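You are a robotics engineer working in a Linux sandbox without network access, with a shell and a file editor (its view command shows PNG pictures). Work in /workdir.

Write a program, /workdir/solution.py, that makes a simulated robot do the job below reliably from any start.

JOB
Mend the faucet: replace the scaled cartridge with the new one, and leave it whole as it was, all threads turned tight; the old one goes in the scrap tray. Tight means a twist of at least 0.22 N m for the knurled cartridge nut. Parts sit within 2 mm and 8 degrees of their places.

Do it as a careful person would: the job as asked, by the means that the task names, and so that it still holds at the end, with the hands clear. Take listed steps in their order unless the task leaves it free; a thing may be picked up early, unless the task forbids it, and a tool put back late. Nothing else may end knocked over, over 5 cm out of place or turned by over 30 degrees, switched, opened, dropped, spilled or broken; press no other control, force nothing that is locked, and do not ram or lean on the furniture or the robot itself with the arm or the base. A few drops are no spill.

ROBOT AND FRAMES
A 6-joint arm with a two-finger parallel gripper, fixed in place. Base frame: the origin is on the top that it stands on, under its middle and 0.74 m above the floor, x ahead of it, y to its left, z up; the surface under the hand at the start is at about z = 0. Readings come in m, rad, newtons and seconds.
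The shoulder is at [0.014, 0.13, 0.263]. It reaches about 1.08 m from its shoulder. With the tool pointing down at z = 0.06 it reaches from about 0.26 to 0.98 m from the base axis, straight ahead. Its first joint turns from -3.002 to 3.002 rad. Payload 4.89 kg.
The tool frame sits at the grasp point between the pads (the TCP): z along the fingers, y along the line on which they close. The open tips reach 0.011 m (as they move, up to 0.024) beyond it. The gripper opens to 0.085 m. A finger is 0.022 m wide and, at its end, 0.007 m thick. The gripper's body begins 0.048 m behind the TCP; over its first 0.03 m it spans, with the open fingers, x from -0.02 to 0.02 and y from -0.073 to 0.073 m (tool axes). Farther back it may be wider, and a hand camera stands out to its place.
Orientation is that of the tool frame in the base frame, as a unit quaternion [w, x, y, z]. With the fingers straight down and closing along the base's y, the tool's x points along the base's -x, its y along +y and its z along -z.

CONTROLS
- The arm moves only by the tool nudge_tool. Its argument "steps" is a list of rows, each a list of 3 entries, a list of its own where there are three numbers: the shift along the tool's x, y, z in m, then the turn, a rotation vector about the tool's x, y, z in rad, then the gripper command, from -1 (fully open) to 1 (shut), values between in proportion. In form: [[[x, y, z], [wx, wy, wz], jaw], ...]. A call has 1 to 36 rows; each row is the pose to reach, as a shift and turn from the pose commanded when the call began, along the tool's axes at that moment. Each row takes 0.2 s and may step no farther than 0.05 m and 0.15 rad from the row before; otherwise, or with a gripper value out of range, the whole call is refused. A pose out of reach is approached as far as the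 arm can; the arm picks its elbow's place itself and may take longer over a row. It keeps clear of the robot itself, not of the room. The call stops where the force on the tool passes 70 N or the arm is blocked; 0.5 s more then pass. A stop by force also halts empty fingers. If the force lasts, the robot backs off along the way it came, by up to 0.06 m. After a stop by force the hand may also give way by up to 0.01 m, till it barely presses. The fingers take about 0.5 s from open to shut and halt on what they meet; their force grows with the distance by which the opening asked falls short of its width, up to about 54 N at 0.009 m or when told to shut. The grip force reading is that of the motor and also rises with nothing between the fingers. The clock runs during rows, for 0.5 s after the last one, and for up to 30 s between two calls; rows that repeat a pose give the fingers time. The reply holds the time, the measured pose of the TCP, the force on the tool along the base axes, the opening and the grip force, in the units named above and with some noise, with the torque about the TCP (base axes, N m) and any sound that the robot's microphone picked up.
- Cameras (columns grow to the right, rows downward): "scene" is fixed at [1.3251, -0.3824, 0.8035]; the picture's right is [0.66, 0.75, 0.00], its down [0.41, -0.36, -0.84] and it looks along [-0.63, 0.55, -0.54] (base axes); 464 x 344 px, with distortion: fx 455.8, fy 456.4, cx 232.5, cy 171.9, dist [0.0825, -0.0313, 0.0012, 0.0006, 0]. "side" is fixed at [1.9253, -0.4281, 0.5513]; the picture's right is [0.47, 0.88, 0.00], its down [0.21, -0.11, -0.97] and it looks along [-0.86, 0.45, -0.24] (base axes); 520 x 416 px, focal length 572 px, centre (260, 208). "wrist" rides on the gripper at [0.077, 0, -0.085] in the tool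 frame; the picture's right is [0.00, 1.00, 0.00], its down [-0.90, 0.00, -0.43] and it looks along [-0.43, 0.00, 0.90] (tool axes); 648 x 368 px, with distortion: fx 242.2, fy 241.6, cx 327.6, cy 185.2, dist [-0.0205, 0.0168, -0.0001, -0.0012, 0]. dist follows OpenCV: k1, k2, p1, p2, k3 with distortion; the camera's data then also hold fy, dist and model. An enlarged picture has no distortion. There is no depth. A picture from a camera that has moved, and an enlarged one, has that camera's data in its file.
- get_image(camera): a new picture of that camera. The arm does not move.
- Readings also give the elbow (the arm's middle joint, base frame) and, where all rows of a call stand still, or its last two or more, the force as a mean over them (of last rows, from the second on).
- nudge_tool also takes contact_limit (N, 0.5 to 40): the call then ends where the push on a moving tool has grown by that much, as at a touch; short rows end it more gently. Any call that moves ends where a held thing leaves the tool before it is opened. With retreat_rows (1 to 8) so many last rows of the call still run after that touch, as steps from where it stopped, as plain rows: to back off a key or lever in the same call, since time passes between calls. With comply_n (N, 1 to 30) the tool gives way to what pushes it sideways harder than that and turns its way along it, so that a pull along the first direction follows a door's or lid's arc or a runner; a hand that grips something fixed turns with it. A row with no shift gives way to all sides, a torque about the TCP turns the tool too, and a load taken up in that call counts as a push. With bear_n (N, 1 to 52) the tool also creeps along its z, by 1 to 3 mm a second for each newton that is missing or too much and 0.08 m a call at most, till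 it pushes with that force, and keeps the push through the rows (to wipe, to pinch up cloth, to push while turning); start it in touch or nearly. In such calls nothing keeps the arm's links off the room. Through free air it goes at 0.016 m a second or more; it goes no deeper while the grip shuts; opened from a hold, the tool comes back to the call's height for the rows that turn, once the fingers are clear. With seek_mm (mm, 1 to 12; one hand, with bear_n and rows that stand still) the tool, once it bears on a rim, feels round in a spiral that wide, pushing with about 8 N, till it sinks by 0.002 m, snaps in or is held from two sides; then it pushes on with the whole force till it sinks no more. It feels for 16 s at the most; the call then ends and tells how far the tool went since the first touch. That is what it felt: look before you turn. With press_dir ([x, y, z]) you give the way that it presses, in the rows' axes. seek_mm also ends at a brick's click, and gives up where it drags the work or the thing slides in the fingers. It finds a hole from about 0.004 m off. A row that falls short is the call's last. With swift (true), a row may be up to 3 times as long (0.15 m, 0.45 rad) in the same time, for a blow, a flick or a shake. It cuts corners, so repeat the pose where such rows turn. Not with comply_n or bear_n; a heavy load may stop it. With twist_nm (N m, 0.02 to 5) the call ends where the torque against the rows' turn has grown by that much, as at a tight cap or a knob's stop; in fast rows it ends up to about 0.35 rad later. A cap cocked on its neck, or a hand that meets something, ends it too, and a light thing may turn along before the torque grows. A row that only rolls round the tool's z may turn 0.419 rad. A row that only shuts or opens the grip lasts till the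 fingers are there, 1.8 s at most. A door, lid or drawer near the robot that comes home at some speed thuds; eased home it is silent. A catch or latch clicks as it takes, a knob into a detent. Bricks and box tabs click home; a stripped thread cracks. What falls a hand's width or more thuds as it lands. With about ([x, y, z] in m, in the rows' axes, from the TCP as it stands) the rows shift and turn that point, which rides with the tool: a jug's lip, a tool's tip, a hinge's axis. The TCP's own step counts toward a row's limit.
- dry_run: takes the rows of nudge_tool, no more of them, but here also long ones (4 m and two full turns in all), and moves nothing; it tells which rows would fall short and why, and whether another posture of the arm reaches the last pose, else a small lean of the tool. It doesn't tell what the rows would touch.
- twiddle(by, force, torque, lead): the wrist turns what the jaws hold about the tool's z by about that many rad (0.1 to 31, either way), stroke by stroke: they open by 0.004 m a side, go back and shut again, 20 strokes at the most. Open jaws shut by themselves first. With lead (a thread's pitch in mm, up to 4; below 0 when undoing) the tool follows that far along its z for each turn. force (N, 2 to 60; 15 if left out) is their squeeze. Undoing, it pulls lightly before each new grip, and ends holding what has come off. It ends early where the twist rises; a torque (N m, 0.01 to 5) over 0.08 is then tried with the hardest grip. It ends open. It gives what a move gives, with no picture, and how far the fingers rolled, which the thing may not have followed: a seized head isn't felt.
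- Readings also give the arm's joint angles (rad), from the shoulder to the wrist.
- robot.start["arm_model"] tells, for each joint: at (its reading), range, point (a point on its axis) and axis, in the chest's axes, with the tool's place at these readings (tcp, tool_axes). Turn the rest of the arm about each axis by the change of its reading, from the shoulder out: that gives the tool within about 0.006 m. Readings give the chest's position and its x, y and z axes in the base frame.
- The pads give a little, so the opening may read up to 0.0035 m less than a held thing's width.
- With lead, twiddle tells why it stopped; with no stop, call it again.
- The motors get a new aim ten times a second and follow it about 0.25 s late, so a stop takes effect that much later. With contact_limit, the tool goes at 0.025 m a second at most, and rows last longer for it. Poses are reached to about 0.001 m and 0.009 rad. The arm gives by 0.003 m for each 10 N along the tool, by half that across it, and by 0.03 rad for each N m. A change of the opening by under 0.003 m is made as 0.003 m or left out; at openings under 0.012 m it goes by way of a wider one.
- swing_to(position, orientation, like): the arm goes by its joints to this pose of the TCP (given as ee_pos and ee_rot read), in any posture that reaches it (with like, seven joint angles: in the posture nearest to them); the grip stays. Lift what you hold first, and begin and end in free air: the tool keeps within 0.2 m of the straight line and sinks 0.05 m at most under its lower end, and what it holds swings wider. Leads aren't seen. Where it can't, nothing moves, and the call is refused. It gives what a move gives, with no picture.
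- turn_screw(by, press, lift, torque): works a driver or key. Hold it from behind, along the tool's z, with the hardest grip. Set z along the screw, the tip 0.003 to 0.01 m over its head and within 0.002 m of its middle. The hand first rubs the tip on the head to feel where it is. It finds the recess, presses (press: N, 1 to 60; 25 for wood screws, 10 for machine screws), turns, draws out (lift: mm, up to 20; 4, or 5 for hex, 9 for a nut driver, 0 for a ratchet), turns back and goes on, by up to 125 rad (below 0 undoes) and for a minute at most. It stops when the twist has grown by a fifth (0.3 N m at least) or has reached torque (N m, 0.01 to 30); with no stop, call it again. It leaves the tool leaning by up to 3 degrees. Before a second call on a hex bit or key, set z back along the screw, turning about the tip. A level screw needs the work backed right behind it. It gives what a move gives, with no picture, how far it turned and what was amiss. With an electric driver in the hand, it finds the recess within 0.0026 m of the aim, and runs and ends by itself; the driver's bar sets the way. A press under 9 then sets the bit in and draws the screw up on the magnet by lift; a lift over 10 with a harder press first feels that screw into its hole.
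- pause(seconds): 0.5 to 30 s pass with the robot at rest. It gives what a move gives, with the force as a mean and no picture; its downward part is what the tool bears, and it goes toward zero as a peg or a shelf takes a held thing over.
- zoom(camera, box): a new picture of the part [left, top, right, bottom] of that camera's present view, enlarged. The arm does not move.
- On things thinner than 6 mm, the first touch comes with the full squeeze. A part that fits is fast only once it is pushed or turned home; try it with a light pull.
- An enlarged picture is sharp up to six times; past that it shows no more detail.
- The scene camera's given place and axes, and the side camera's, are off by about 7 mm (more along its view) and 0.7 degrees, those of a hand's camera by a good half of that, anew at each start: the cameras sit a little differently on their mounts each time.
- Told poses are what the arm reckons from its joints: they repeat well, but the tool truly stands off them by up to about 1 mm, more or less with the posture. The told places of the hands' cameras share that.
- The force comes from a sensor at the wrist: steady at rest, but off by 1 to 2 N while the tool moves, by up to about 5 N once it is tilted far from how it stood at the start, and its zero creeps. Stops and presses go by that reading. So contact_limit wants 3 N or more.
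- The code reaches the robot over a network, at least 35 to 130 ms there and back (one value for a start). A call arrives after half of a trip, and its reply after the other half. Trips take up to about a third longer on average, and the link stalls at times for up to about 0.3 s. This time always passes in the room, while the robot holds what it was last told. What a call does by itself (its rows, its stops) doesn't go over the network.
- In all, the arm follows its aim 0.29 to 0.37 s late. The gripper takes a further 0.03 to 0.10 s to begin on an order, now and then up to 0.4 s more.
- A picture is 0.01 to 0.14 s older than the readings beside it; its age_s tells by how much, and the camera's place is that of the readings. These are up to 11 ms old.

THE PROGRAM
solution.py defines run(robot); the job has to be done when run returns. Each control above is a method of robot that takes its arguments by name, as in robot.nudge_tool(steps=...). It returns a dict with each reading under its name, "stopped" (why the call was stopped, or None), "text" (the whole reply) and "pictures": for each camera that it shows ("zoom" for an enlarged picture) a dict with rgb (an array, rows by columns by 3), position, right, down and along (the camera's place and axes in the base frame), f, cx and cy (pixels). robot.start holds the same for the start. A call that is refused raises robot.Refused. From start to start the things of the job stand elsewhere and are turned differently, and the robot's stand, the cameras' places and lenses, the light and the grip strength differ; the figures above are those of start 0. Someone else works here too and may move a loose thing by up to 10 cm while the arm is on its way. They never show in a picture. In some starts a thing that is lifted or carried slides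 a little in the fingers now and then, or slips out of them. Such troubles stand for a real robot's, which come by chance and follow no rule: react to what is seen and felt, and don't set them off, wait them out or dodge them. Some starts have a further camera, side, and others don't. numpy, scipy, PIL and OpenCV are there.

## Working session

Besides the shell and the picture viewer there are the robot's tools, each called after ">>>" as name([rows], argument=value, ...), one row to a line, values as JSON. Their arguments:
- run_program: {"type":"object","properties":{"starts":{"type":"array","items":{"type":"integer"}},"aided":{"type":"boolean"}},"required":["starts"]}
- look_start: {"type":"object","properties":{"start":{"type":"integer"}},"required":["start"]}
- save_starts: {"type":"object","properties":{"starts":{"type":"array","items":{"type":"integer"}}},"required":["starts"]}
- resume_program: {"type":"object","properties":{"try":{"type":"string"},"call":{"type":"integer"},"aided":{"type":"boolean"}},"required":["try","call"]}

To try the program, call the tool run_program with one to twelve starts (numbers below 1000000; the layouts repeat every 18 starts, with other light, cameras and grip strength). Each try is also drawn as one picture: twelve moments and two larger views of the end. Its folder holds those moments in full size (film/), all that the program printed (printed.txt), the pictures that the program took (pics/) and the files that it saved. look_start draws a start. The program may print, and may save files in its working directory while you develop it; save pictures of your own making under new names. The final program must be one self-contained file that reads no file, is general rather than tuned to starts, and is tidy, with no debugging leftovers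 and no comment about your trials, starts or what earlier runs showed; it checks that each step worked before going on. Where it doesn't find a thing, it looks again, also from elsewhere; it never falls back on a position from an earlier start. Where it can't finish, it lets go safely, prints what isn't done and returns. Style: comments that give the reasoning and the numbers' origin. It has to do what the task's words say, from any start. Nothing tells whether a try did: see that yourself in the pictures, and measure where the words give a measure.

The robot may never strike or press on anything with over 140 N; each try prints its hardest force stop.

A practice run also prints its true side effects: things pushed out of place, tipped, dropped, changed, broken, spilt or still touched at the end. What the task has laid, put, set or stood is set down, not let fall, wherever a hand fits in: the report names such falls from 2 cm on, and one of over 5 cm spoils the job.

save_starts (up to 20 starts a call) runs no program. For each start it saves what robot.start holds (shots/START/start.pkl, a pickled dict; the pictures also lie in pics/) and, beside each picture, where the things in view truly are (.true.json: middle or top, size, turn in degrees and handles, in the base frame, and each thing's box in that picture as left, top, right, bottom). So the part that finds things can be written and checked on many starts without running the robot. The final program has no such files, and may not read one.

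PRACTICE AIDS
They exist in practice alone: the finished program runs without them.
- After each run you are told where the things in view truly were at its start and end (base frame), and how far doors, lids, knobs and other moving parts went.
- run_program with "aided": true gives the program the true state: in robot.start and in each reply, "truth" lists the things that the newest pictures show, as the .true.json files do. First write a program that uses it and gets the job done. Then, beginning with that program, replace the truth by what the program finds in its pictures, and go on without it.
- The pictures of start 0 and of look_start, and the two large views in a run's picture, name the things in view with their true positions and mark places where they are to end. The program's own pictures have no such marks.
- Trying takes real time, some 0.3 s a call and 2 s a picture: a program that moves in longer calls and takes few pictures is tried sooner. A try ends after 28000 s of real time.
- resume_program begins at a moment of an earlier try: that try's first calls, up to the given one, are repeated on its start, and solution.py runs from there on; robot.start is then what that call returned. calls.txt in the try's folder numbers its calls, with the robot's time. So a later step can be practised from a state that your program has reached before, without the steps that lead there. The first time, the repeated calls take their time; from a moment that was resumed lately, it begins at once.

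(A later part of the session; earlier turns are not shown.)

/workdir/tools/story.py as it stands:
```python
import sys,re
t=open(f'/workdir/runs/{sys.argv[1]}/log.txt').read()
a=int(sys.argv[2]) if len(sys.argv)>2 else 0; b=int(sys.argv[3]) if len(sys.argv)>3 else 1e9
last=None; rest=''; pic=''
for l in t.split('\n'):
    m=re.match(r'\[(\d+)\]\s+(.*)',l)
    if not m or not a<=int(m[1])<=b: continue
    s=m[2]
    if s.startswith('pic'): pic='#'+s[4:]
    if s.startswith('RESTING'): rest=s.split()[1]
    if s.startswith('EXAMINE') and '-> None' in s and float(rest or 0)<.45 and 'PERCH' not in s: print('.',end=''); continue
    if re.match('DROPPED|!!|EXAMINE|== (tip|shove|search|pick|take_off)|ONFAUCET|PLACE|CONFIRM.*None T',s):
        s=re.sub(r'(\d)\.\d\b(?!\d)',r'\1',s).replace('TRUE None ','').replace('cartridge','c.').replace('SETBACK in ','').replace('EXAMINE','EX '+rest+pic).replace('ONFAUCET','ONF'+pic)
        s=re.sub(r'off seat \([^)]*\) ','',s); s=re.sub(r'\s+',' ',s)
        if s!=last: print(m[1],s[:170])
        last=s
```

```bash
cd /workdir; echo --94; grep -B14 "catches" runs/031_start94/log.txt | cut -c1-150 | head -18; echo --101; grep -E "CAL|plate" runs/031_start101/log.txt | head -10 | cut -c1-130; echo --107; python tools/story.py 031_start107 | awk '/tip new|pick new/{p=1} p' | head -30 | cut -c1-140; grep -h TWIST runs/031_*/log.txt | cut -c1-70
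```

```text
--94
[249]     p=(667.6 248.1 36.7) az=180 ln=0 q7=0.18 F=(0.4 -0.1 0.8) T=(0.04 0.04 0.01) gap=52.6
[251]     p=(667.6 248.1 36.8) az=180 ln=0 q7=0.18 F=(-0.1 -0.5 1.1) T=(0.09 -0.01 0.01) gap=38.6
[255]     p=(428.8 270.9 199.9) az=-54 ln=0 q7=-1.87 F=(0.3 -0.5 0.0) T=(0.13 0.02 0.00) gap=38.6
[255]   pic 25
[255]   standing 0.92 moved (0.1 0.1 0.0) 0.0
[255]   pic 26
[255] HAND cartridge nut 0.86 slide (0.4 0.1 0.0) rot (0.0 0.0 0.0) 0.1 ERR (-1.0 0.5 0.2) 59.8 truetilt=0
[255]   faucet polish 0.76 moved (0.0 -0.0 0.0)
[258]     p=(411.3 220.2 199.6) az=-53 ln=0 q7=-1.98 F=(0.1 0.1 0.0) T=(0.03 0.01 0.00) gap=38.6
[263]     p=(411.6 220.0 124.2) az=-53 ln=0 q7=-1.98 F=(0.5 0.1 1.0) T=(0.04 0.01 0.02) gap=38.6 TOUCH
[264]     p=(411.6 220.0 124.2) az=-53 ln=0 q7=-1.98 F=(0.5 -0.3 1.8) T=(0.08 0.06 0.02) gap=38.6 TOUCH
[264] SEEK
[270]     p=(411.6 219.9 124.2) az=-53 ln=0 q7=-1.98 F=(1.2 2.4 -0.4) T=(0.00 -0.02 -0.03) gap=38.6 the tool went since the first touch: [0.0, -0.0001
[271]     p=(411.6 219.9 124.2) az=-53 ln=0 q7=-1.98 F=(0.9 0.1 1.1) T=(0.05 0.02 -0.02) gap=38.6 TOUCH
[271] !! SETBACK in fit the cartridge nut catches on the way in
--101
[8]   plate 0.85 (425.4 309.1 12.0) az=93.0 tilt=0.0
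[8]   plate 0.82 (429.6 305.3 12.0) az=93.0 tilt=0.0
[20] CAL 0.40 mount (-0.3 0.0 4.7) faucet (429.5 307.6 12.0) az=-87.4 tilt=0.0
[30]   plate 0.86 (425.4 309.1 12.0) az=93.0 tilt=0.0
[30]   plate 0.81 (429.6 305.3 12.0) az=93.0 tilt=0.0
[43] CAL 0.39 mount (-0.1 -0.4 4.5) faucet (429.4 307.4 12.0) az=-87.2 tilt=0.0
[53]   plate 0.85 (425.4 309.1 12.0) az=93.0 tilt=0.0
[53]   plate 0.82 (429.6 305.3 12.0) az=93.0 tilt=0.0
[65] CAL 0.46 mount (-0.2 -0.1 4.3) faucet (429.3 307.5 12.0) az=-87.2 tilt=0.0
[138]   plate 0.89 (427.3 309.0 12.0) az=93.0 tilt=0.0
--107
297 == tip new c.
297 PLACE new c. (571 134 24) az=-60 tilt=90 27
342 EX 0.69#28 new c. (585 109 24) -> (572 134 25) az=-150 tilt=90 mid=(587 109 25) TRUE mid=(589 110 24) yaw=30 tilt=90
342 == tip new c.
342 PLACE new c. (585 109 12) az=90 tilt=0 30
391 EX 0.70#30 new c. (585 109 41) -> (588 109 12) az=79 tilt=0 ERR (1 -0 0) 0 truetilt=0
391 == pick new c.
425 ONF#34 new c. 0.79 (364 170 79) az=-123 tilt=1 ERR (0 -0 1) -0 truetilt=0
428 ONF#35 new c. 0.80 (365 170 79) az=-122 tilt=1 ERR (0 -0 1) 0 truetilt=0
432 ONF#36 new c. 0.77 (364 170 79) az=-122 tilt=0 ERR (-0 -0 1) 0 truetilt=0
432 !! fit the new c. isn't seated
436 ONF#37 new c. 0.77 (364 170 79) az=-122 tilt=0 ERR (-0 -0 1) 0 truetilt=0
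436 == take_off new c.
457 ONF#40 new c. 0.75 (364 170 79) az=-122 tilt=0 ERR (0 -0 1) 0 truetilt=0
460 ONF#41 new c. 0.79 (364 170 79) az=-123 tilt=0 ERR (0 -0 1) -0 truetilt=0
464 ONF#42 new c. 0.75 (365 170 79) az=-122 tilt=1 ERR (0 -0 1) 0 truetilt=0
464 !! fit the new c. isn't seated
467 ONF#43 new c. 0.73 (365 170 79) az=-122 tilt=1 ERR (0 -0 1) 0 truetilt=0
467 == take_off new c.
488 ONF#46 new c. 0.77 (365 170 79) az=-121 tilt=1 ERR (0 -0 1) 0 truetilt=0
492 ONF#47 new c. 0.75 (364 170 79) az=-122 tilt=0 ERR (-0 -0 1) -0 truetilt=0
496 ONF#48 new c. 0.80 (365 170 79) az=-122 tilt=1 ERR (0 -0 1) -0 truetilt=0
496 !! fit the new c. isn't seated
499 ONF#49 new c. 0.78 (365 170 79) az=-122 tilt=1 ERR (0 -0 1) -0 truetilt=0
499 == take_off new c.
520 ONF#52 new c. 0.81 (364 170 79) az=-122 tilt=1 ERR (0 -0 1) 0 truetilt=0
520 == pick c. nut
660 ONF#56 c. nut 0.81 (364 170 92) az=-122 tilt=0 ERR (0 -0 0) 145 truetilt=0
660 == pick sleeve
670 CONFIRM sleeve None TRUE (256 240 12) az=-86 tilt=0 truetilt=0
[371]   TWIST -0.26 -0.24 -0.27 -0.02 -0.12 -0.15 0.13
[486]   TWIST -0.09 -0.40 -0.95 -1.05 -0.80 -1.07 -1.04
[381]   TWIST -0.76 -0.76 -0.92 -0.79 -0.62 -0.61 -0.74
[561]   TWIST -0.55 -0.67 -0.70 -0.38 -0.65 -0.41 -0.58
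[362]   TWIST -0.34 -0.18 -0.27 -0.20 0.08 -0.14 -0.01
[380]   TWIST -0.35 -1.09 -0.95 -0.85 -1.17 -0.78 -0.54
[658]   TWIST -0.05 -0.17 -0.95 -0.49 -1.06 -1.05 -1.02
[535]   TWIST -0.56 -0.80 -0.91 -0.91 -0.90 -0.78 -0.83
[415]   TWIST -0.14 -0.48 -0.60 -0.87 -0.89 -0.74 -0.60
[366]   TWIST -0.35 -0.73 -0.93 -0.89 -0.94 -0.92 -0.86
[458]   TWIST -0.71 -0.65 -0.53 -1.00 -0.57 -0.81 -0.84
[397]   TWIST -0.70 -0.75 -0.32 -0.65 -0.63 -0.29 -0.38
```

```bash
cd /workdir; ls; ls src tools; cat build.sh; wc -l src/*.py; ls runs | tail -20
```

```text
__pycache__
build.sh
old
pics
runs
shots
solution.py
src
start0
tools
view
src:
a_geom.py
arm.py
b_parts.py
c_view.py
d_find.py
dev.py
e1.py
e2.py
e3.py
e4.py
e5.py
e6.py
e_arm.py
f_bench.py
g_job.py
v0.py
x1.py
x2.py
y_drop.py
z_dev.py

tools:
bench_ex.py
cal0.pkl
cal0.py
dimfit.pkl
dimfit.py
dims.py
ed.py
lib.py
lib2.py
mont.py
mounts.pkl
recs.py
rect.py
story.py
sum.py
sum2.py
t0.py
t1.py
t2.py
t3.py
t4.py
t5.py
t6.py
t7.py
t8.py
t_abs.py
t_abs2.py
t_abs3.py
t_hand.py
t_hand2.py
t_hand3.py
t_plate.py
t_plate2.py
t_plate3.py
u1.py
u2.py
#!/bin/bash
# build.sh [extra dev files...]
cd /workdir; cat src/[a-g]_*.py "$@" > solution.py; python -m py_compile solution.py && wc -l solution.py
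   172 src/a_geom.py
    96 src/arm.py
    96 src/b_parts.py
   157 src/c_view.py
   255 src/d_find.py
    66 src/dev.py
     6 src/e1.py
    43 src/e2.py
    42 src/e3.py
    36 src/e4.py
   129 src/e5.py
    13 src/e6.py
   236 src/e_arm.py
    73 src/f_bench.py
   632 src/g_job.py
    45 src/v0.py
    19 src/x1.py
    12 src/x2.py
    29 src/y_drop.py
    99 src/z_dev.py
  2256 total
030_start89
030_start90
030_start91
030_start92
030_start93
030_start94
030_start95
030_start96
031_start100
031_start101
031_start102
031_start103
031_start105
031_start106
031_start107
031_start108
031_start94
031_start97
031_start98
031_start99
```

```bash
cd /workdir; cat src/a_geom.py src/b_parts.py src/c_view.py
```

```text
import contextlib
import copy
import itertools
from operator import itemgetter

import cv2
import numpy as np
from scipy.optimize import least_squares
from scipy.spatial.transform import Rotation

MM = 0.001
DEG = np.pi / 180
UP = np.array([0.0, 0.0, 1.0])
first, second = itemgetter(0), itemgetter(1)


# ---------------------------------------------------------------- geometry

def unit(azimuth):
    return np.array([np.cos(azimuth), np.sin(azimuth), 0.0])


def heading(vector):
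    return np.arctan2(vector[1], vector[0])


def wrap(angle):
    return (angle + np.pi) % (2 * np.pi) - np.pi


def at(point, z):
    return np.array([point[0], point[1], z])


def apart(a, b):
    """Distance between two points as seen from above."""
    return np.hypot(a[0] - b[0], a[1] - b[1])


def turn(x=0.0, y=0.0, z=0.0):
    return Rotation.from_rotvec([x, y, z]).as_matrix()


def rotvec(R):
    return Rotation.from_matrix(R).as_rotvec()


def down(azimuth, lean=0.0):
    """Tool axes with the fingers down and the camera towards `azimuth`; a lean raises the camera's side."""
    return turn(z=azimuth) @ turn(x=np.pi) @ turn(y=lean)


def grid(step, *reach):
    """All offsets within +-reach along each of the axes."""
    ticks = [step * np.arange(-round(r / step), round(r / step) + 1) for r in reach]
    return np.stack(np.meshgrid(*ticks, indexing="ij"), -1).reshape(-1, len(reach))


class Pose:
    """A position p and axes R (as columns). Calling it carries points out of its frame."""

    def __init__(self, p=(0, 0, 0), R=np.eye(3)):
        self.p, self.R = np.array(p, float), np.array(R, float)

    def __call__(self, points):
        return np.asarray(points, float) @ self.R.T + self.p

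    def __mul__(self, other):
        return Pose(self(other.p), self.R @ other.R)

    def __add__(self, shift):
        return Pose(self.p + shift, self.R)

    def inverse(self):
        return Pose(-self.p @ self.R, self.R.T)

    def changed(self, change):
        """Shifted by change[:3] and turned about its own origin by change[3:], along the outer axes."""
        return Pose(self.p + change[:3], turn(*change[3:]) @ self.R)

    @property
    def azimuth(self):
        return heading(self.R[:, 0])

    @property
    def tilt(self):
        return np.arccos(np.clip(self.R[2, 2], -1, 1))


class Shape:
    """The edges of a rigid thing, given in mm in its own frame.

    tubes: (inner radius, outer radius, bottom, top) about z; they hide edges and have two side lines.
    boxes: (low corner, high corner); they hide edges.
    rings: level circles (radius, z) or (radius, z, x, y).
    paths: chains of straight edges.
    """

    def __init__(self, tubes=(), boxes=(), rings=(), paths=(), spacing=2.5):
        self.tubes, self.boxes = np.reshape(tubes, (-1, 4)) * MM, np.reshape(boxes, (-1, 2, 3)) * MM
        self.spacing = spacing * MM
        pieces = [self.ring(*np.multiply(ring, MM)) for ring in rings]
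        pieces += [self.line(a, b) for path in paths for a, b in itertools.pairwise(np.multiply(path, MM))]
        self.fixed = np.concatenate([np.zeros((0, 6))] + pieces)

    def ring(self, radius, z, x=0.0, y=0.0):
        angle = np.linspace(0, 2 * np.pi, max(16, int(2 * np.pi * radius / self.spacing)), endpoint=False)
        c, s = np.cos(angle), np.sin(angle)
        return np.column_stack([x + radius * c, y + radius * s, z + 0 * c, -s, c, 0 * c])

    def line(self, a, b):
        length = np.linalg.norm(b - a)
        count = max(2, int(length / self.spacing + 0.6))
        points = a + np.outer((np.arange(count) + 0.5) / count, b - a)
        return np.hstack([points, np.tile((b - a) / length, (count, 1))])

    def edges(self, eye):
        """Rows of point and direction for every edge, with the tubes' side lines as seen from `eye`."""
        pieces = [self.fixed]
        for _, radius, bottom, top in self.tubes:
            spread = np.arccos(min(1.0, radius / max(np.hypot(*eye[:2]), 1e-6)))
            for side in (-spread, spread):
                foot = radius * unit(heading(eye) + side)
                pieces.append(self.line(at(foot, bottom), at(foot, top)))
        return np.concatenate(pieces)

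    def hides(self, points, eye):
        """Whether the line from each point to the eye cuts a solid. Solids are shrunk so as to spare their own edges."""
        skin, ray = 0.15 * MM, eye - points + 1e-9
        hidden = np.zeros(len(points), bool)
        for low, high in self.boxes:
            a, b = (low + skin - points) / ray, (high - skin - points) / ray
            hidden |= np.maximum(a, b).min(1) > np.maximum(np.minimum(a, b).max(1), 0)
        flat = (ray[:, :2] ** 2).sum(1)
        nearest = -(points[:, :2] * ray[:, :2]).sum(1) / flat
        miss = (points[:, :2] ** 2).sum(1) - flat * nearest ** 2
        for inner, outer, bottom, top in self.tubes:
            a, b = (bottom + skin - points[:, 2]) / ray[:, 2], (top - skin - points[:, 2]) / ray[:, 2]
            wall, bore = (np.sqrt(np.maximum(r * r - miss, 0) / flat) for r in (outer - skin, inner + skin))
            enter = np.maximum(np.maximum(np.minimum(a, b), nearest - wall), 0)
            leave = np.minimum(np.maximum(a, b), nearest + wall)
            hidden |= (leave > enter) & ~((inner > 0) & (enter > nearest - bore) & (leave < nearest + bore))
        return hidden

    def outline(self, eye):
        """The edges seen from `eye`, less those that run along the line of sight and so show no direction."""
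        edges = self.edges(eye)
        ray = eye - edges[:, :3]
        across = np.abs((ray * edges[:, 3:]).sum(1)) < 0.97 * np.linalg.norm(ray, axis=1)
        return edges[across & ~self.hides(edges[:, :3], eye)]

    def __add__(self, other):
        both = copy.copy(self)
        for name in ("tubes", "boxes", "fixed"):
            setattr(both, name, np.concatenate([getattr(self, name), getattr(other, name)]))
        return both

    def raised(self, z):
        moved = copy.copy(self)
        moved.tubes, moved.boxes = self.tubes + [0, 0, z, z], self.boxes + z * UP
        moved.fixed = self.fixed + [0, 0, z, 0, 0, 0]
        return moved


def rectangle(x0, x1, y0, y1, z):
    return [(x0, y0, z), (x1, y0, z), (x1, y1, z), (x0, y1, z), (x0, y0, z)]



def placed(balls, pose):
    """Rows of (x, y, z, radius) carried out of the pose's frame."""
    return np.column_stack([pose(balls[:, :3]), balls[:, 3]])

# ---------------------------------------------------------------- the things of the job
# Sizes are in mm, measured on enlarged pictures from the wrist camera. A part's origin is the middle of its
# underside, its z the faucet's axis and its x the way the spout points when the part is in place.

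BOARD_TOP, PLATE_TOP, TRAY_FLOOR, TRAY_RIM = 12 * MM, 27 * MM, 16 * MM, 34 * MM
FAUCET_TOP, PERCHES = 152 * MM, np.arange(85, 136, 10) * MM     # a part may come to rest on the faucet at such heights
BOARD_SIZE, PLATE_SIZE, TRAY_SIZE = (0.48, 0.28), (0.10, 0.13), (0.10, 0.08)

BOARD = Shape(paths=[rectangle(-240, 240, -140, 140, 0)], spacing=12)
PLATE = Shape(paths=[rectangle(-50, 50, -65, 65, 15)], spacing=5,
              boxes=[((-50, -65, 0), (50, 65, 15)), ((0, -14, 45), (115, 14, 64))])
# The foot is what shows of the body whatever is on it. Its bright flange keeps a fit off the plate's shadow.
FOOT = PLATE + Shape(rings=[(27, 20)], boxes=[((-22, -22, 35), (22, 22, 110))], spacing=1.2)
BODY = PLATE + Shape(tubes=[(0, 23.5, 20, 75.5), (13.7, 16.1, 75.5, 89.6)],
                     rings=[(27, 20), (23.5, 75.5), (16.1, 89.6), (13.7, 89.6)])


class Part:
    """A loose part of the faucet.

    rough, marks: its edges that don't depend on a turn about z, and those that do; shape: all that it shows.
    radius, crown: its radius at the underside and at the top.
    seat: its underside's height over the board when it is in place.
    hold: the TCP's height over its underside in an upright grip; width: the fingers' gap in that grip.
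    waist: the height on its axis at which it is pinched when it doesn't stand.
    sides: from how many sides it can be gripped upright.
    balls: spheres (x, y, z, radius) that enclose it.
    hue: (channel, channel, least log ratio of the two) of its colour, if it has a telling one.
    """

    def __init__(self, name, shape, *, radius, crown, height, seat, hold, width, waist, sides, balls,
                 marks=None, blur=Shape(), hue=None):
        self.name, self.sides, self.hue, self.marks = name, sides, hue, marks
        self.shape, self.rough = shape + (marks or Shape()), shape + blur
        self.radius, self.crown, self.height, self.seat = radius * MM, crown * MM, height * MM, seat * MM
        if marks:
            self.marks = copy.copy(self.shape)
            self.marks.fixed = marks.fixed
        self.hold, self.width, self.waist, self.balls = hold * MM, width * MM, waist * MM, np.array(balls) * MM
        self.keyed = marks is not None
        self.opening = 2 * self.radius + 14 * MM

    def middle(self, pose):
        return pose([0, 0, self.height / 2])

    def resting(self, tilt, azimuth=0.0):
        """Its pose upright, lying or upside down on a floor at z = 0, with its middle over the origin."""
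        R = turn(z=azimuth) @ turn(y=tilt)
        return Pose(max(self.radius * np.sin(tilt), self.height / 2 * abs(np.cos(tilt))) * UP
                    - self.height / 2 * R[:, 2], R)


def cartridge(name, hue):
    barrel = Shape(tubes=[(0, 12.3, 2, 34.2), (0, 8.4, 34.2, 42)], spacing=1.8,
                   rings=[(12.3, 2), (12.3, 11), (12.3, 34), (11.6, 35), (7.7, 43)])
    stem = Shape(boxes=[((-4, -4, 42), (4, 4, 57))], spacing=1.5,
                 paths=[rectangle(-4, 4, -4, 4, 57.3)] + [[(x, y, 43), (x, y, 57)] for x in (-4, 4) for y in (-4, 4)])
    key = Shape(boxes=[((-3.3, 12, 13), (3.3, 15.7, 28.9))], spacing=1,
                paths=[rectangle(-3.3, 3.3, 12.4, 15.7, 28.9)[1:]] + [[(x, 15.7, 14), (x, 15.7, 28)] for x in (-3.3, 3.3)])
    round_stem = Shape(tubes=[(0, 4.6, 42, 57.7)], rings=[(4.6, 57.7)], spacing=1.8)
    # The tips reach 24 mm past the TCP, so at hold=67 they pinch the square stem just over the collar.
    return Part(name, barrel, marks=stem + key, blur=round_stem, hue=hue, radius=12.5, crown=4, height=58, seat=66,
                hold=67, width=8, waist=21, sides=4, balls=[(0, 0, 10, 16), (0, 0, 28, 16), (0, 0, 50, 9)])


BLUE, BRASS = (2, 0, 0.45), (1, 2, 0.28)
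OLD, NEW = cartridge("scaled cartridge", None), cartridge("new cartridge", BLUE)
NUT = Part("cartridge nut", Shape(tubes=[(17.7, 20.2, 0, 19), (9.2, 20.2, 19, 22.3)],
                                  rings=[(20.1, 22.3), (9.2, 23), (20.2, 18.5), (20.2, 0.2), (17.7, 0)]),
           hue=BRASS, radius=19.5, crown=19.5, height=23, seat=81, hold=24.5, width=39, waist=11.5, sides=12,
           balls=[(0, 0, 11, 22)])
SLEEVE = Part("sleeve", Shape(tubes=[(21.5, 23.5, 0, 30), (9.9, 20, 30, 32.9)],
                              rings=[(20, 33), (9.9, 33), (23.5, 0), (21.5, 0)]),
              radius=23, crown=21, height=33, seat=76, hold=27, width=46, waist=16.5, sides=12, balls=[(0, 0, 16, 26)])
HUB = Shape(tubes=[(0, 21, 1.2, 17.5)], boxes=[((-13, -13, 2), (13, 13, 19.3))],
            rings=[(19, 19.4), (21, 1.2), (19.7, 0)])
HANDLE = Shape(boxes=[((15, -6, 14), (76, 6, 19))], rings=[(3, 19.4, 6, 4), (3, 19.4, 6, -4)],
               paths=[[(22, -6.5, 19.7), (77, -6.5, 24.7), (77, 6.5, 24.7), (22, 6.5, 19.7)], rectangle(-4, 4, -4, 4, 0)])
# The lever is gripped high: lower down the fingers would also pinch the wider sleeve under it.
LEVER = Part("lever", HUB, marks=HANDLE, radius=21, crown=19, height=19.4, seat=112, hold=25, width=42, waist=10, sides=2,
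             balls=[(0, 0, 10, 22), (35, 0, 19, 11), (53, 0, 20, 11), (71, 0, 22, 11)])
# Let go on the end of its handle, the lever topples backwards onto its underside.
ON_HANDLE = Pose((0, 0, 78 * MM), turn(y=np.pi / 2))
TOPPLE = ON_HANDLE.inverse() * Pose((-64 * MM, 0, 0))


def faucet_shape(parts):
    return sum((part.shape.raised(part.seat) for part in parts), BODY)


def under(part):
    """What is on the body before this part goes on."""
    order = [NEW, NUT, SLEEVE, LEVER]
    return [] if part is OLD else order[:order.index(part)]


# ---------------------------------------------------------------- pictures

def finger_reach(gap):
    """How far the tips stand beyond the TCP: they swing on an arc from 11 mm (open) to 24 mm (shut)."""
    return np.interp(gap, np.array([0, 25, 45, 60, 85]) * MM, np.array([24.5, 23.5, 21.5, 18.5, 11]) * MM)


def fingers(gap):
    """The pads, links and knuckles as boxes in the tool frame."""
    tip, inner = finger_reach(gap) / MM, gap / 2 / MM - 0.5
    blocks = [(11.5, inner, inner + 8, tip - 22, tip), (11.5, inner, inner + 15, tip - 45, tip - 20),
              (20, inner + 5, inner + 34, tip - 70, tip - 40), (20, 0, 73, -75, -48)]
    return Shape(boxes=[((-x, min(side * y0, side * y1), z0), (x, max(side * y0, side * y1), z1))
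                        for x, y0, y1, z0, z1 in blocks for side in (1, -1)])


class View:
    """An undistorted picture and its camera.

    For the wrist camera, `seat` is its told pose in the tool frame and `mount` the correction to that.
    `blockers` are (shape, pose) of things that stand before whatever is looked for.
    """

    def __init__(self, picture, seat=Pose(), mount=Pose()):
        u, _, vt = np.linalg.svd(np.column_stack([picture["right"], picture["down"], picture["along"]]))
        self.seat, self.tool = seat, Pose(picture["position"], u @ vt) * seat.inverse()
        self.remount(mount)
        self.K = np.array([[picture["f"], 0, picture["cx"]], [0, picture.get("fy", picture["f"]), picture["cy"]],
                           [0, 0, 1]], float)
        self.rgb = np.asarray(picture["rgb"], np.float32)
        valid = np.ones(self.rgb.shape[:2], np.float32)
        if picture.get("dist") is not None:
            self.rgb, valid = (cv2.undistort(a, self.K, np.array(picture["dist"], float)) for a in (self.rgb, valid))
        self.valid = cv2.erode(np.float32(valid > 0.99), np.ones((5, 5)), borderValue=0)
        # An edge counts as half present at a slope of 3 % of the usual brightness per pixel.
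        self.faint = 0.03 * max(40.0, float(np.median(self.rgb)))
        self.smooth = cv2.GaussianBlur(self.rgb, (0, 0), 0.7)
        self.blockers, self.fields = [], {}

    def remount(self, mount):
        self.camera = self.tool * mount * self.seat

    def mask(self, shape, pose):
        """Leaves out the pixels that the shape's boxes cover."""
        for low, high in shape.boxes:
            corners = self.project(pose(list(itertools.product(*zip(low - MM, high + MM)))))
            cv2.fillConvexPoly(self.valid, cv2.convexHull(np.round(corners).astype(np.int32)), 0)

    def ignore(self, shape, pose):
        """Leaves out the pixels along a known thing's edges, lest they be taken for another's."""
        for u, v in self.trace(shape, pose)[1]:
            cv2.circle(self.valid, (round(u), round(v)), round(1.3 * MM / self.pixel_size(pose.p)), 0, -1)

    def rays(self, points):
        return (np.asarray(points, float) - self.camera.p) @ self.camera.R @ self.K.T

    def project(self, points):
        rays = self.rays(points)
        return rays[..., :2] / np.maximum(rays[..., 2:], 0.01)

    def pixel_size(self, point):
        return np.linalg.norm(point - self.camera.p) / self.K[0, 0]

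    def sample(self, image, uv):
        uv = np.asarray(uv, np.float32)
        if uv.size == 0:
            return np.zeros(uv.shape[:-1] + image.shape[2:], np.float32)
        flat = uv.reshape(-1, uv.shape[-2], 2)
        values = cv2.remap(image, flat[..., 0], flat[..., 1], cv2.INTER_LINEAR)
        return values.reshape(uv.shape[:-1] + image.shape[2:])

    def colours(self, points):
        """Logs of red, green and blue at the points, whose differences don't depend on the light's strength."""
        return np.log(self.sample(self.smooth, self.project(points)) + 8)

    def sees(self, points):
        return self.sample(self.valid, self.project(points)) > 0.99

    def trace(self, shape, pose):
        """The shape's visible edge points in its own frame, their pixels and the edges' normals there."""
        edges = shape.outline(pose.inverse()(self.camera.p))
        for blocker, place in self.blockers:
            inward = place.inverse()
            edges = edges[~blocker.hides(inward(pose(edges[:, :3])), inward(self.camera.p))]
        uv = self.project(pose(edges[:, :3]))
        along = self.project(pose(edges[:, :3] + 0.1 * MM * edges[:, 3:])) - uv
        return edges[:, :3], uv, along[:, ::-1] * [1, -1] / (np.linalg.norm(along, axis=1, keepdims=True) + 1e-9)

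    def field(self, blur):
        """Per pixel a complex number: its size (0 to 1) is the edge's presence, its angle twice the normal's.

        Doubling the angle drops the sign of the contrast, which on chrome depends on what is mirrored.
        """
        blur = round(max(1.0, blur) * 2) / 2
        if blur not in self.fields:
            dy, dx = np.gradient(cv2.GaussianBlur(self.rgb, (0, 0), 1.0), axis=(0, 1))
            edge = ((dx + 1j * dy) ** 2).sum(2) / ((dx * dx + dy * dy).sum(2) + self.faint ** 2) * self.valid
            if blur > 1:
                edge = cv2.GaussianBlur(edge.real, (0, 0), blur - 0.5) + 1j * cv2.GaussianBlur(edge.imag, (0, 0), blur - 0.5)
            self.fields[blur] = edge.astype(np.complex64)
        return self.fields[blur]

    def scores(self, shape, pose, shifts=np.zeros((1, 3)), slack=0.0):
        """How well (up to 1) the picture's edges follow the shape at `pose`, for each shift of it."""
        points, _, normal = self.trace(shape, pose)
        field = self.field(slack / self.pixel_size(pose.p))
        start = self.rays(pose(points)).astype(np.float32)
        moved = (shifts @ self.camera.R @ self.K.T).astype(np.float32)
        depth = np.maximum(start[:, 2] + moved[:, 2:], 0.01)
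        u, v = (np.clip((start[:, k] + moved[:, k:k + 1]) / depth + 0.5, 0, field.shape[1 - k] - 1).astype(np.int32)
                for k in (0, 1))
        agreement = field[v, u] @ ((normal[:, 0] - 1j * normal[:, 1]) ** 2).astype(np.complex64)
        # Points off the picture don't count against a pose until they are over a third of the outline.
        return agreement.real / np.maximum(self.valid[v, u].sum(1), max(0.67 * len(points), 25))

    def snap(self, uv, normal, reach):
        """The best edge within `reach` pixels across each point: its offset and a weight from 0 to 1."""
        steps = 0.5 * np.arange(-np.ceil(2 * reach) - 3, np.ceil(2 * reach) + 4)
        across = uv[:, None] + steps[:, None] * normal[:, None]
        along = (normal[:, ::-1] * [1, -1])[:, None]
        profile = np.mean([self.sample(self.smooth, across + k * along) for k in (-1.5, 0, 1.5)], 0)
        slope = np.linalg.norm(profile[:, 2:] - profile[:, :-2], axis=2)
        left, middle, right = slope[:, :-2], slope[:, 1:-1], slope[:, 2:]
        clear = self.sample(self.valid, across[:, 2:-2]) > 0.99
        worth = middle ** 2 / (middle ** 2 + (2 * self.faint) ** 2) * ((middle > left) & (middle >= right) & clear)
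        worth *= np.exp(-(steps[2:-2] / reach) ** 2)
        best = np.arange(len(uv)), worth.argmax(1)
        between = 0.25 * (right - left)[best] / np.maximum((2 * middle - left - right)[best], 1e-6)
        return steps[2:-2][best[1]] + np.clip(between, -0.25, 0.25), worth[best]


def fit(arrange, doubt, reaches, sightings=None):
    """The parameters x for which the (view, shape, pose) triples of arrange(x) lie on the pictures' edges.

    `doubt` is how far from zero each parameter may plausibly be. Each round looks for edges within one of
    `reaches`; the first may start from `sightings`, the poses at which each shape was found on its own.
    """
    doubt = np.asarray(doubt, float)
    x = np.zeros(len(doubt))
    for reach in reaches:
        marks = []
        for k, (view, shape, pose) in enumerate(arrange(x * doubt)):
            points, uv, normal = view.trace(shape, sightings[k] if sightings else pose)
            offset, weight = view.snap(uv, normal, max(1.5, reach / view.pixel_size(pose.p)))
            marks.append((points, uv + offset[:, None] * normal, normal, np.sqrt(weight)))
        spread, sightings = 20.0 if sightings else max(0.7, reach / MM), None

        def misfit(x):
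            # The arctangent keeps a wrong edge from pulling harder than one that is `spread` pixels off.
            rows = [weight * spread * np.arctan(((view.project(pose(points)) - goal) * normal).sum(1) / spread)
                    for (view, _, pose), (points, goal, normal, weight) in zip(arrange(x * doubt), marks)]
            return np.concatenate(rows + [x])

        x = least_squares(misfit, x, max_nfev=20).x
    return x * doubt
```

```bash
cd /workdir; cat src/d_find.py src/f_bench.py
```

```text
def best_pose(views, shape, poses, shifts, slack):
    """The best of all poses and shifts, and its score."""
    table = np.array([np.mean([view.scores(shape, pose, shifts, slack) for view in views], 0) for pose in poses])
    which, shift = np.unravel_index(table.argmax(), table.shape)
    return poses[which] + shifts[shift], table[which, shift]


def polish(views, shape, pose, doubt, reaches=(0.6 * MM, 0.4 * MM, 0.4 * MM)):
    """The pose fitted to the edges, and its score in the view that agrees least. Zeros in `doubt` stay fixed."""
    pose = pose.changed(fit(lambda x: [(view, shape, pose.changed(x)) for view in views], doubt, reaches))
    return pose, min(view.scores(shape, pose)[0] for view in views)


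def spun(pose, angles):
    return [pose * Pose(R=turn(z=angle)) for angle in angles]


def swung(pose, R, height):
    """The pose turned by R (outer axes) about the point at `height` on its own axis."""
    pivot = pose([0, 0, height])
    return Pose(pivot + R @ (pose.p - pivot), R @ pose.R)


ON_FLOOR = (3 * MM, 3 * MM, 0, 0, 0, 5 * DEG)
ANYHOW = (3 * MM, 3 * MM, 3 * MM, 8 * DEG, 8 * DEG, 8 * DEG)


def find_standing(views, shape, pose, reach, turns=(0.0,)):
    """A thing that stands level within `reach` of `pose`: first on a coarse grid, then on a fine one."""
    pose, _ = best_pose(views, shape, spun(pose, turns), grid(1.2 * MM, reach, reach, 0), 0.8 * MM)
    pose, _ = best_pose(views, shape, [pose], grid(0.3 * MM, 1.5 * MM, 1.5 * MM, 0), 0)
    return polish(views, shape, pose, ON_FLOOR)


def find_in_hand(view, part, grip):
    """The part's pose in the tool frame and its score, starting from `grip`.

    Flat pads leave it free to slide along the tool's x and z and to pitch about y, and little else. A slide along
    the line of sight hardly shows, so the part is taken to have slid only if that fits clearly better.
    """
    def settled(held, doubt):
        held = held.changed(fit(lambda x: [(view, part.shape, tool * held.changed(x))], doubt,
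                                (0.8 * MM, 0.5 * MM, 0.4 * MM)))
        return held, view.scores(part.shape, tool * held)[0]

    # The pads square up a cartridge's stem, but a round hub may turn between them.
    tool, spin = view.tool, 3 * DEG * (part is LEVER)
    pose = tool * grip
    for slide, pitch, steps, slack in ((12 * MM, 15 * DEG, 5, 0.8 * MM), (2 * MM, 3 * DEG, 2, 0)):
        ticks = np.arange(-steps, steps + 1) / steps
        poses = [swung(pose, turn(*(a * pitch * tool.R[:, 1])), 0.7 * part.height) + b * slide * tool.R[:, 2]
                 for a in ticks for b in ticks]
        pose, _ = best_pose([view], part.shape, poses, grid(slide / 16, slide, slide / 6, 0) @ tool.R.T, slack)
    slid = settled(tool.inverse() * pose, (2 * MM, MM, 2 * MM, 0.3 * DEG, 3 * DEG, spin))
    kept = settled(grip, (MM, MM, 0, 0, 0, spin))
    return slid if slid[1] > kept[1] + 0.05 else kept


def home_in(views, shape, pose, height):
    """A better pose from ever finer tilts about the point at `height` on its axis, and shifts."""
    for angle, step in ((12 * DEG, 3 * MM), (10 * DEG, 3 * MM), (5 * DEG, 1.5 * MM), (2 * DEG, 0.7 * MM)):
        poses = [swung(pose, turn(*(pose.R @ (a, b, 0))), height) + dz * UP
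                 for a, b in grid(angle, angle, angle) for dz in (-step, 0, step)]
        pose, _ = best_pose(views, shape, poses, grid(step / 3, step, step, 0), step / 3)
    return pose


def find_anyhow(views, part, starts, reach):
    """A part in any attitude near one of the poses `starts`: its pose, and its score."""
    pose, _ = best_pose(views, part.rough, starts, grid(1.2 * MM, reach, reach, 0), 1 * MM)
    pose = home_in(views, part.rough, pose, part.height / 2)
    if part.keyed:
        pose, _ = polish(views, part.rough, pose, ANYHOW)
        pose, _ = best_pose(views, part.shape, spun(pose, np.arange(0, 360, 4) * DEG), grid(0.4 * MM, MM, MM, 0), 0)
    return polish(views, part.shape, pose, ANYHOW)


def ways_to_rest(part, tilts):
    """Its poses on a floor at these tilts, in groups that look unlike each other."""
    groups = []
    for tilt in tilts:
        step = {0: 360, 90: 15, 180: 360}.get(tilt, 30)
        poses = [part.resting(tilt * DEG, azimuth * DEG) for azimuth in range(0, 360, step)]
        groups += [poses[:12], poses[12:]] if tilt == 90 else [poses]
    return groups


def find_resting(views, part, point, floors):
    """A part in any attitude within 2 cm of the point, resting on one of the floors: its pose, and its score."""
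    found = []
    for group in ways_to_rest(part, (0, 30, 60, 90, 120, 150, 180)):
        pose, score = find_anyhow(views, part, [pose + at(point, z) for pose in group for z in floors], 0.02)
        # A fit that sinks into the floor has matched the wrong edges.
        ends = pose(np.outer([0, part.height], UP))[:, 2] - np.array([part.radius, part.crown]) * np.sin(pose.tilt)
        found.append((pose, score - 20 * max(0, min(floors) - 2 * MM - ends.min())))
    # Standing leaves fewer freedoms, and so gives a firmer fit.
    upright = found[0][0]
    level = Pose(at(upright.p, min(floors, key=lambda z: abs(z - upright.p[2]))), turn(z=upright.azimuth))
    level, _ = find_standing(views, part.rough, level, 6 * MM)
    if part.keyed:
        level, _ = best_pose(views, part.marks, spun(level, np.arange(0, 360, 2) * DEG), np.zeros((1, 3)), 0)
    level, score = polish(views, part.shape, level, ON_FLOOR)
    return max(found + [(level, score + 0.05)], key=second)


def find_hanging(views, faucet):
    """The lever's pose and score after a fall onto the stem, from which it topples until its handle meets the spout.

    A search in all attitudes would take the sleeve for its hub.
    """
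    poses = [faucet * Pose((5 * MM, 0, 0.128), turn(z=swing * DEG) @ turn(y=tilt * DEG))
             for swing in range(-24, 25, 6) for tilt in range(0, 91, 6)]
    pose, _ = best_pose(views, LEVER.shape, poses, grid(1.5 * MM, 9 * MM, 9 * MM, 9 * MM) @ faucet.R.T, 1 * MM)
    return polish(views, LEVER.shape, home_in(views, LEVER.shape, pose, LEVER.waist), ANYHOW)


def has_hue(view, hue, points):
    """The share of the points' pixels that show the colour. Highlights show none, and are left out."""
    more, less, ratio = hue
    logs = view.colours(points)
    coloured = logs[:, more] - logs[:, less] > ratio
    return coloured.sum() / max(np.sum(coloured | (logs[:, more] < np.log(250))), 0.2 * len(points))


def looks_like(view, part, pose):
    """Whether rings inside the part's wall show its colour, as they do from any side.

    The scaled cartridge has no telling colour, but it isn't blue like the new one.
    """
    rings = pose([at(0.75 * part.radius * unit(angle * DEG), part.waist + z * MM)
                  for angle in range(0, 360, 15) for z in (-6, 0, 6)])
    return has_hue(view, part.hue, rings) > 0.4 if part.hue else has_hue(view, BLUE, rings) < 0.4


def propose(view, part, centre, floor):
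    """Likely places of the part in a wide view, as (score, pose), best first. floor(point) is the height there."""
    tile, found = 60 * MM, []
    shifts, probes = grid(1.5 * MM, tile / 2, tile / 2, 0), grid(3 * MM, tile * 0.7, tile * 0.7, 0)
    for point in at(centre, 0) + grid(tile, 0.3, 0.3, 0):
        point[2] = floor(point)
        if view.sees(point + probes).mean() > 0.3 and (not part.hue or has_hue(view, part.hue, point + probes) > 0.005):
            poses = [pose + point for group in ways_to_rest(part, (0, 90, 180)) for pose in group]
            pose, score = best_pose([view], part.rough, poses, shifts, 1.2 * MM)
            if looks_like(view, part, pose):
                found.append((score, pose))
    return distinct(found, 25 * MM)


def distinct(found, spacing):
    """The (score, pose) pairs, best first, without those that lie near a better one."""
    kept = []
    for score, pose in sorted(found, key=lambda item: -item[0]):
        if all(apart(pose.p, other.p) > spacing for _, other in kept):
            kept.append((score, pose))
    return kept


def top_view(view, centre, reach, z, step):
    """The picture laid onto the level plane at z: log colours, where they are valid, and the cells' places."""
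    count = 2 * round(reach / step) + 1
    cells = (grid(step, reach, reach, 0) + at(centre, z)).reshape(count, count, 3).transpose(1, 0, 2)
    return np.log(view.sample(view.rgb, view.project(cells)) + 8), view.sees(cells), cells


def find_rectangles(view, centre, reach, z, step, size, colour, contrast):
    """Level rectangles of this size whose sides have the most contrast, as (score, pose), best first.

    `colour` weighs the log channels so that the sum is lower inside; `contrast` is a step that counts in full.
    """
    logs, seen, cells = top_view(view, centre, reach, z, step)
    feature = cv2.GaussianBlur(logs @ np.float32(colour), (0, 0), 0.8)
    n, half = len(feature), [round(side / 2 / step) for side in size]
    found = []
    for degrees in range(0, 180, 3):
        warp = cv2.getRotationMatrix2D(((n - 1) / 2, (n - 1) / 2), degrees, 1)
        image, inside = (cv2.warpAffine(np.float32(a), warp, (n, n)) for a in (feature, seen))
        score = 0
        for axis, length, width in ((1, half[0], half[1]), (0, half[1], half[0])):
            rise = np.clip((np.roll(image, -2, axis) - np.roll(image, 2, axis)) / contrast, -1, 1)
            rise *= np.minimum(np.roll(inside, -3, axis), np.roll(inside, 3, axis)) > 0.99
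            side = cv2.blur(rise, (1, 2 * width + 1) if axis else (2 * width + 1, 1), borderType=cv2.BORDER_CONSTANT)
            score = score + (np.roll(side, -length, axis) - np.roll(side, length, axis)) / 4
        row, column = np.unravel_index(score.argmax(), score.shape)
        offset = cv2.invertAffineTransform(warp) @ [column, row, 1] * step
        found.append((score[row, column], Pose(cells[0, 0] + at(offset, 0), turn(z=degrees * DEG))))
    return distinct(found, min(size) / 2)


def find_boards(view, centre, reach):
    """The board is less yellow than the wooden top round it."""
    return find_rectangles(view, centre, reach, BOARD_TOP, 5 * MM, BOARD_SIZE, (1, 0, -1), 0.12)


def find_plate(view, centre):
    """The faucet's slate plate is much darker than the board, and no redder: that tells it from the tray."""
    score, pose = find_rectangles(view, centre, 0.3, PLATE_TOP, 2 * MM, PLATE_SIZE, (1.5, -0.5, 0), 0.5)[0]
    return score, pose + (BOARD_TOP - PLATE_TOP) * UP


def find_tray(view, centre):
    return find_rectangles(view, centre, 0.35, TRAY_RIM, 2 * MM, TRAY_SIZE, (-1, 1, 0), 0.6)[0]


def find_leaflet(views, board):
    """Upright cylinders (x, y, top, radius) that cover the leaflet, which leans back beside a long side.

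    Whatever is paper-white there is taken for its foot. From the foot it rises 1.6 in 1, up to 0.27 m.
    """
    posts = []
    along, out = np.meshgrid(np.arange(-0.33, 0.335, 0.005), np.arange(0.15, 0.31, 0.005), indexing="ij")
    for side in (1, -1):
        paper = np.zeros(along.shape, bool)
        for view in views:
            cells = board(np.stack([along, side * out, np.full_like(out, -BOARD_TOP)], -1))
            logs = view.colours(cells) - np.median(view.colours(board(grid(0.02, 0.2, 0.1, 0))), 0)
            paper |= view.sees(cells) & (logs[..., 2] > 0.05) & (logs[..., 2] - logs[..., 0] > 0.06)
        paper = cv2.morphologyEx(np.uint8(paper), cv2.MORPH_OPEN, np.ones((3, 2)))
        for column in range(2, len(paper) - 2, 5):
            white = paper[column - 2:column + 3].any(0)
            if white.any():
                foot = out[0, white.argmax()]
                posts += [(*board([along[column, 0], side * (foot + back), 0])[:2], min(1.6 * back, 0.27), 0.015)
                          for back in np.arange(0.012, 0.19, 0.025)]
    return posts


def fit_mount(views, mount, faucet, shapes, sightings=None):
    """Fits the camera's seat on the hand and the faucet's pose together to views from several sides.

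    The plate and the lever stand at different, known heights, which tells a tilt of the camera from a shift.
    """
    def arrange(x):
        for view in views:
            view.remount(mount.changed(x[:6]))
        return [(view, shape, faucet.changed(x[6:])) for view in views for shape in shapes]

    change = fit(arrange, (6 * MM,) * 3 + (0.5 * DEG,) * 3 + ON_FLOOR, np.array([1, 1, 0.6, 0.4]) * MM, sightings)
    arrange(change)
    return mount.changed(change[:6]), faucet.changed(change[6:])


def calibrate(views, mount, faucet):
    """The camera's seat, the whole faucet's pose, and the score of the view that agrees least with them."""
    lever, whole = LEVER.shape.raised(LEVER.seat), faucet_shape([SLEEVE, LEVER])
    # The plate looks the same after half a turn; the lever's handle and dots don't.
    faucet = max(spun(faucet, (0, np.pi)),
                 key=lambda pose: sum(find_standing([view], lever, pose, 12 * MM)[1] for view in views))
    for reach in (14 * MM, 4 * MM):
        sightings = [find_standing([view], shape, faucet, reach, np.array([-2, 0, 2]) * DEG)[0]
                     for view in views for shape in (PLATE, lever)]
        mount, faucet = fit_mount(views, mount, faucet, (PLATE, lever), sightings)
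    mount, faucet = fit_mount(views, mount, faucet, (whole,))
    return mount, faucet, min(view.scores(whole, faucet)[0] for view in views)



# ---------------------------------------------------------------- the bench

def covers(pose, size, point, margin=0.0):
    """Whether the point lies over a rectangle, at least `margin` inside it."""
    return bool((np.abs(pose.inverse()(point)[:2]) < np.divide(size, 2) - margin).all())


def line_of_sight(point, eye):
    """Spheres along the way from just over a point to the camera."""
    return np.column_stack([np.linspace(point, eye, 12)[1:], np.full(11, 0.015)])


class Bench:
    """Where things were last seen. `places` holds the loose parts whose place is known."""

    def __init__(self, board, faucet, tray, leaflet):
        self.board, self.faucet, self.tray, self.leaflet, self.places = board, faucet, tray, leaflet, {}

    def note(self, part, pose):
        if not pose:
            raise Setback(f"the {part.name} isn't to be seen")
        self.places[part] = pose

    def floor(self, point):
        levels = ((self.faucet, PLATE_SIZE, PLATE_TOP), (self.tray, TRAY_SIZE, TRAY_FLOOR),
                  (self.board, BOARD_SIZE, BOARD_TOP))
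        return next((z for pose, size, z in levels if covers(pose, size, point)), 0.0)

    def floors(self, point):
        """The heights of all floors within 2 cm of the point."""
        return sorted({self.floor(point + offset) for offset in grid(0.02, 0.02, 0.02, 0)})

    def seat(self, part):
        return self.faucet + part.seat * UP

    def taken(self, part, point):
        """Whether the faucet's column is at the point, or another part that colour doesn't tell from this one."""
        return apart(point, self.faucet.p) < 0.025 or not part.hue and any(
            apart(point, other.middle(pose)) < 0.013 for other, pose in self.places.items() if other is not part)

    def posts(self, but):
        """Upright cylinders (x, y, top, radius) that cover the robot's foot and everything but one part."""
        faucet = [(0, 0, 0.14, 0.025)] + [(x, 0, 0.075, 0.017) for x in np.arange(0.03, 0.11, 0.018)]
        faucet += [(x, y, 0.015, 0.014) for x in np.linspace(-0.04, 0.04, 5) for y in np.linspace(-0.055, 0.055, 6)]
        rim = [(x, y, 0, 0.004) for x, y in grid(0.01, 0.05, 0.04) if abs(x) > 0.045 or abs(y) > 0.035]
        posts = [placed(np.array(faucet), self.faucet), placed(np.array(rim), self.tray), [(0, 0, 0.14, 0.2)]]
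        for part, pose in self.places.items():
            if part is not but:
                balls = placed(part.balls, pose)
                posts.append(balls + np.outer(balls[:, 3], [0, 0, 1, 0]))
        return np.vstack(posts + [np.reshape(self.leaflet, (-1, 4))])

    def room_round(self, part, pose):
        """The gauge for gripping a part where it is. One that is perched on the faucet is taken from above it."""
        middle = part.middle(pose)
        return self.gauge(part, FAUCET_TOP if middle[2] > PERCHES[0] else self.floor(middle))

    def gauge(self, part, floor):
        """A function that gives the least distance of spheres from all but this part and what it stands on.

        As the posts go down to the floor, spheres that are clear of them can also come down from above.
        """
        posts = self.posts(part)
        posts = posts[posts[:, 2] > floor + MM]

        def room(balls):
            beside = np.linalg.norm(balls[:, None, :2] - posts[:, :2], axis=2) - posts[:, 3]
            above = balls[:, 2:3] - posts[:, 2]
            distance = np.hypot(np.maximum(beside, 0), np.maximum(above, 0)) + np.minimum(np.maximum(beside, above), 0)
            return (distance - balls[:, 3:]).min(initial=1.0)
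        return room
```

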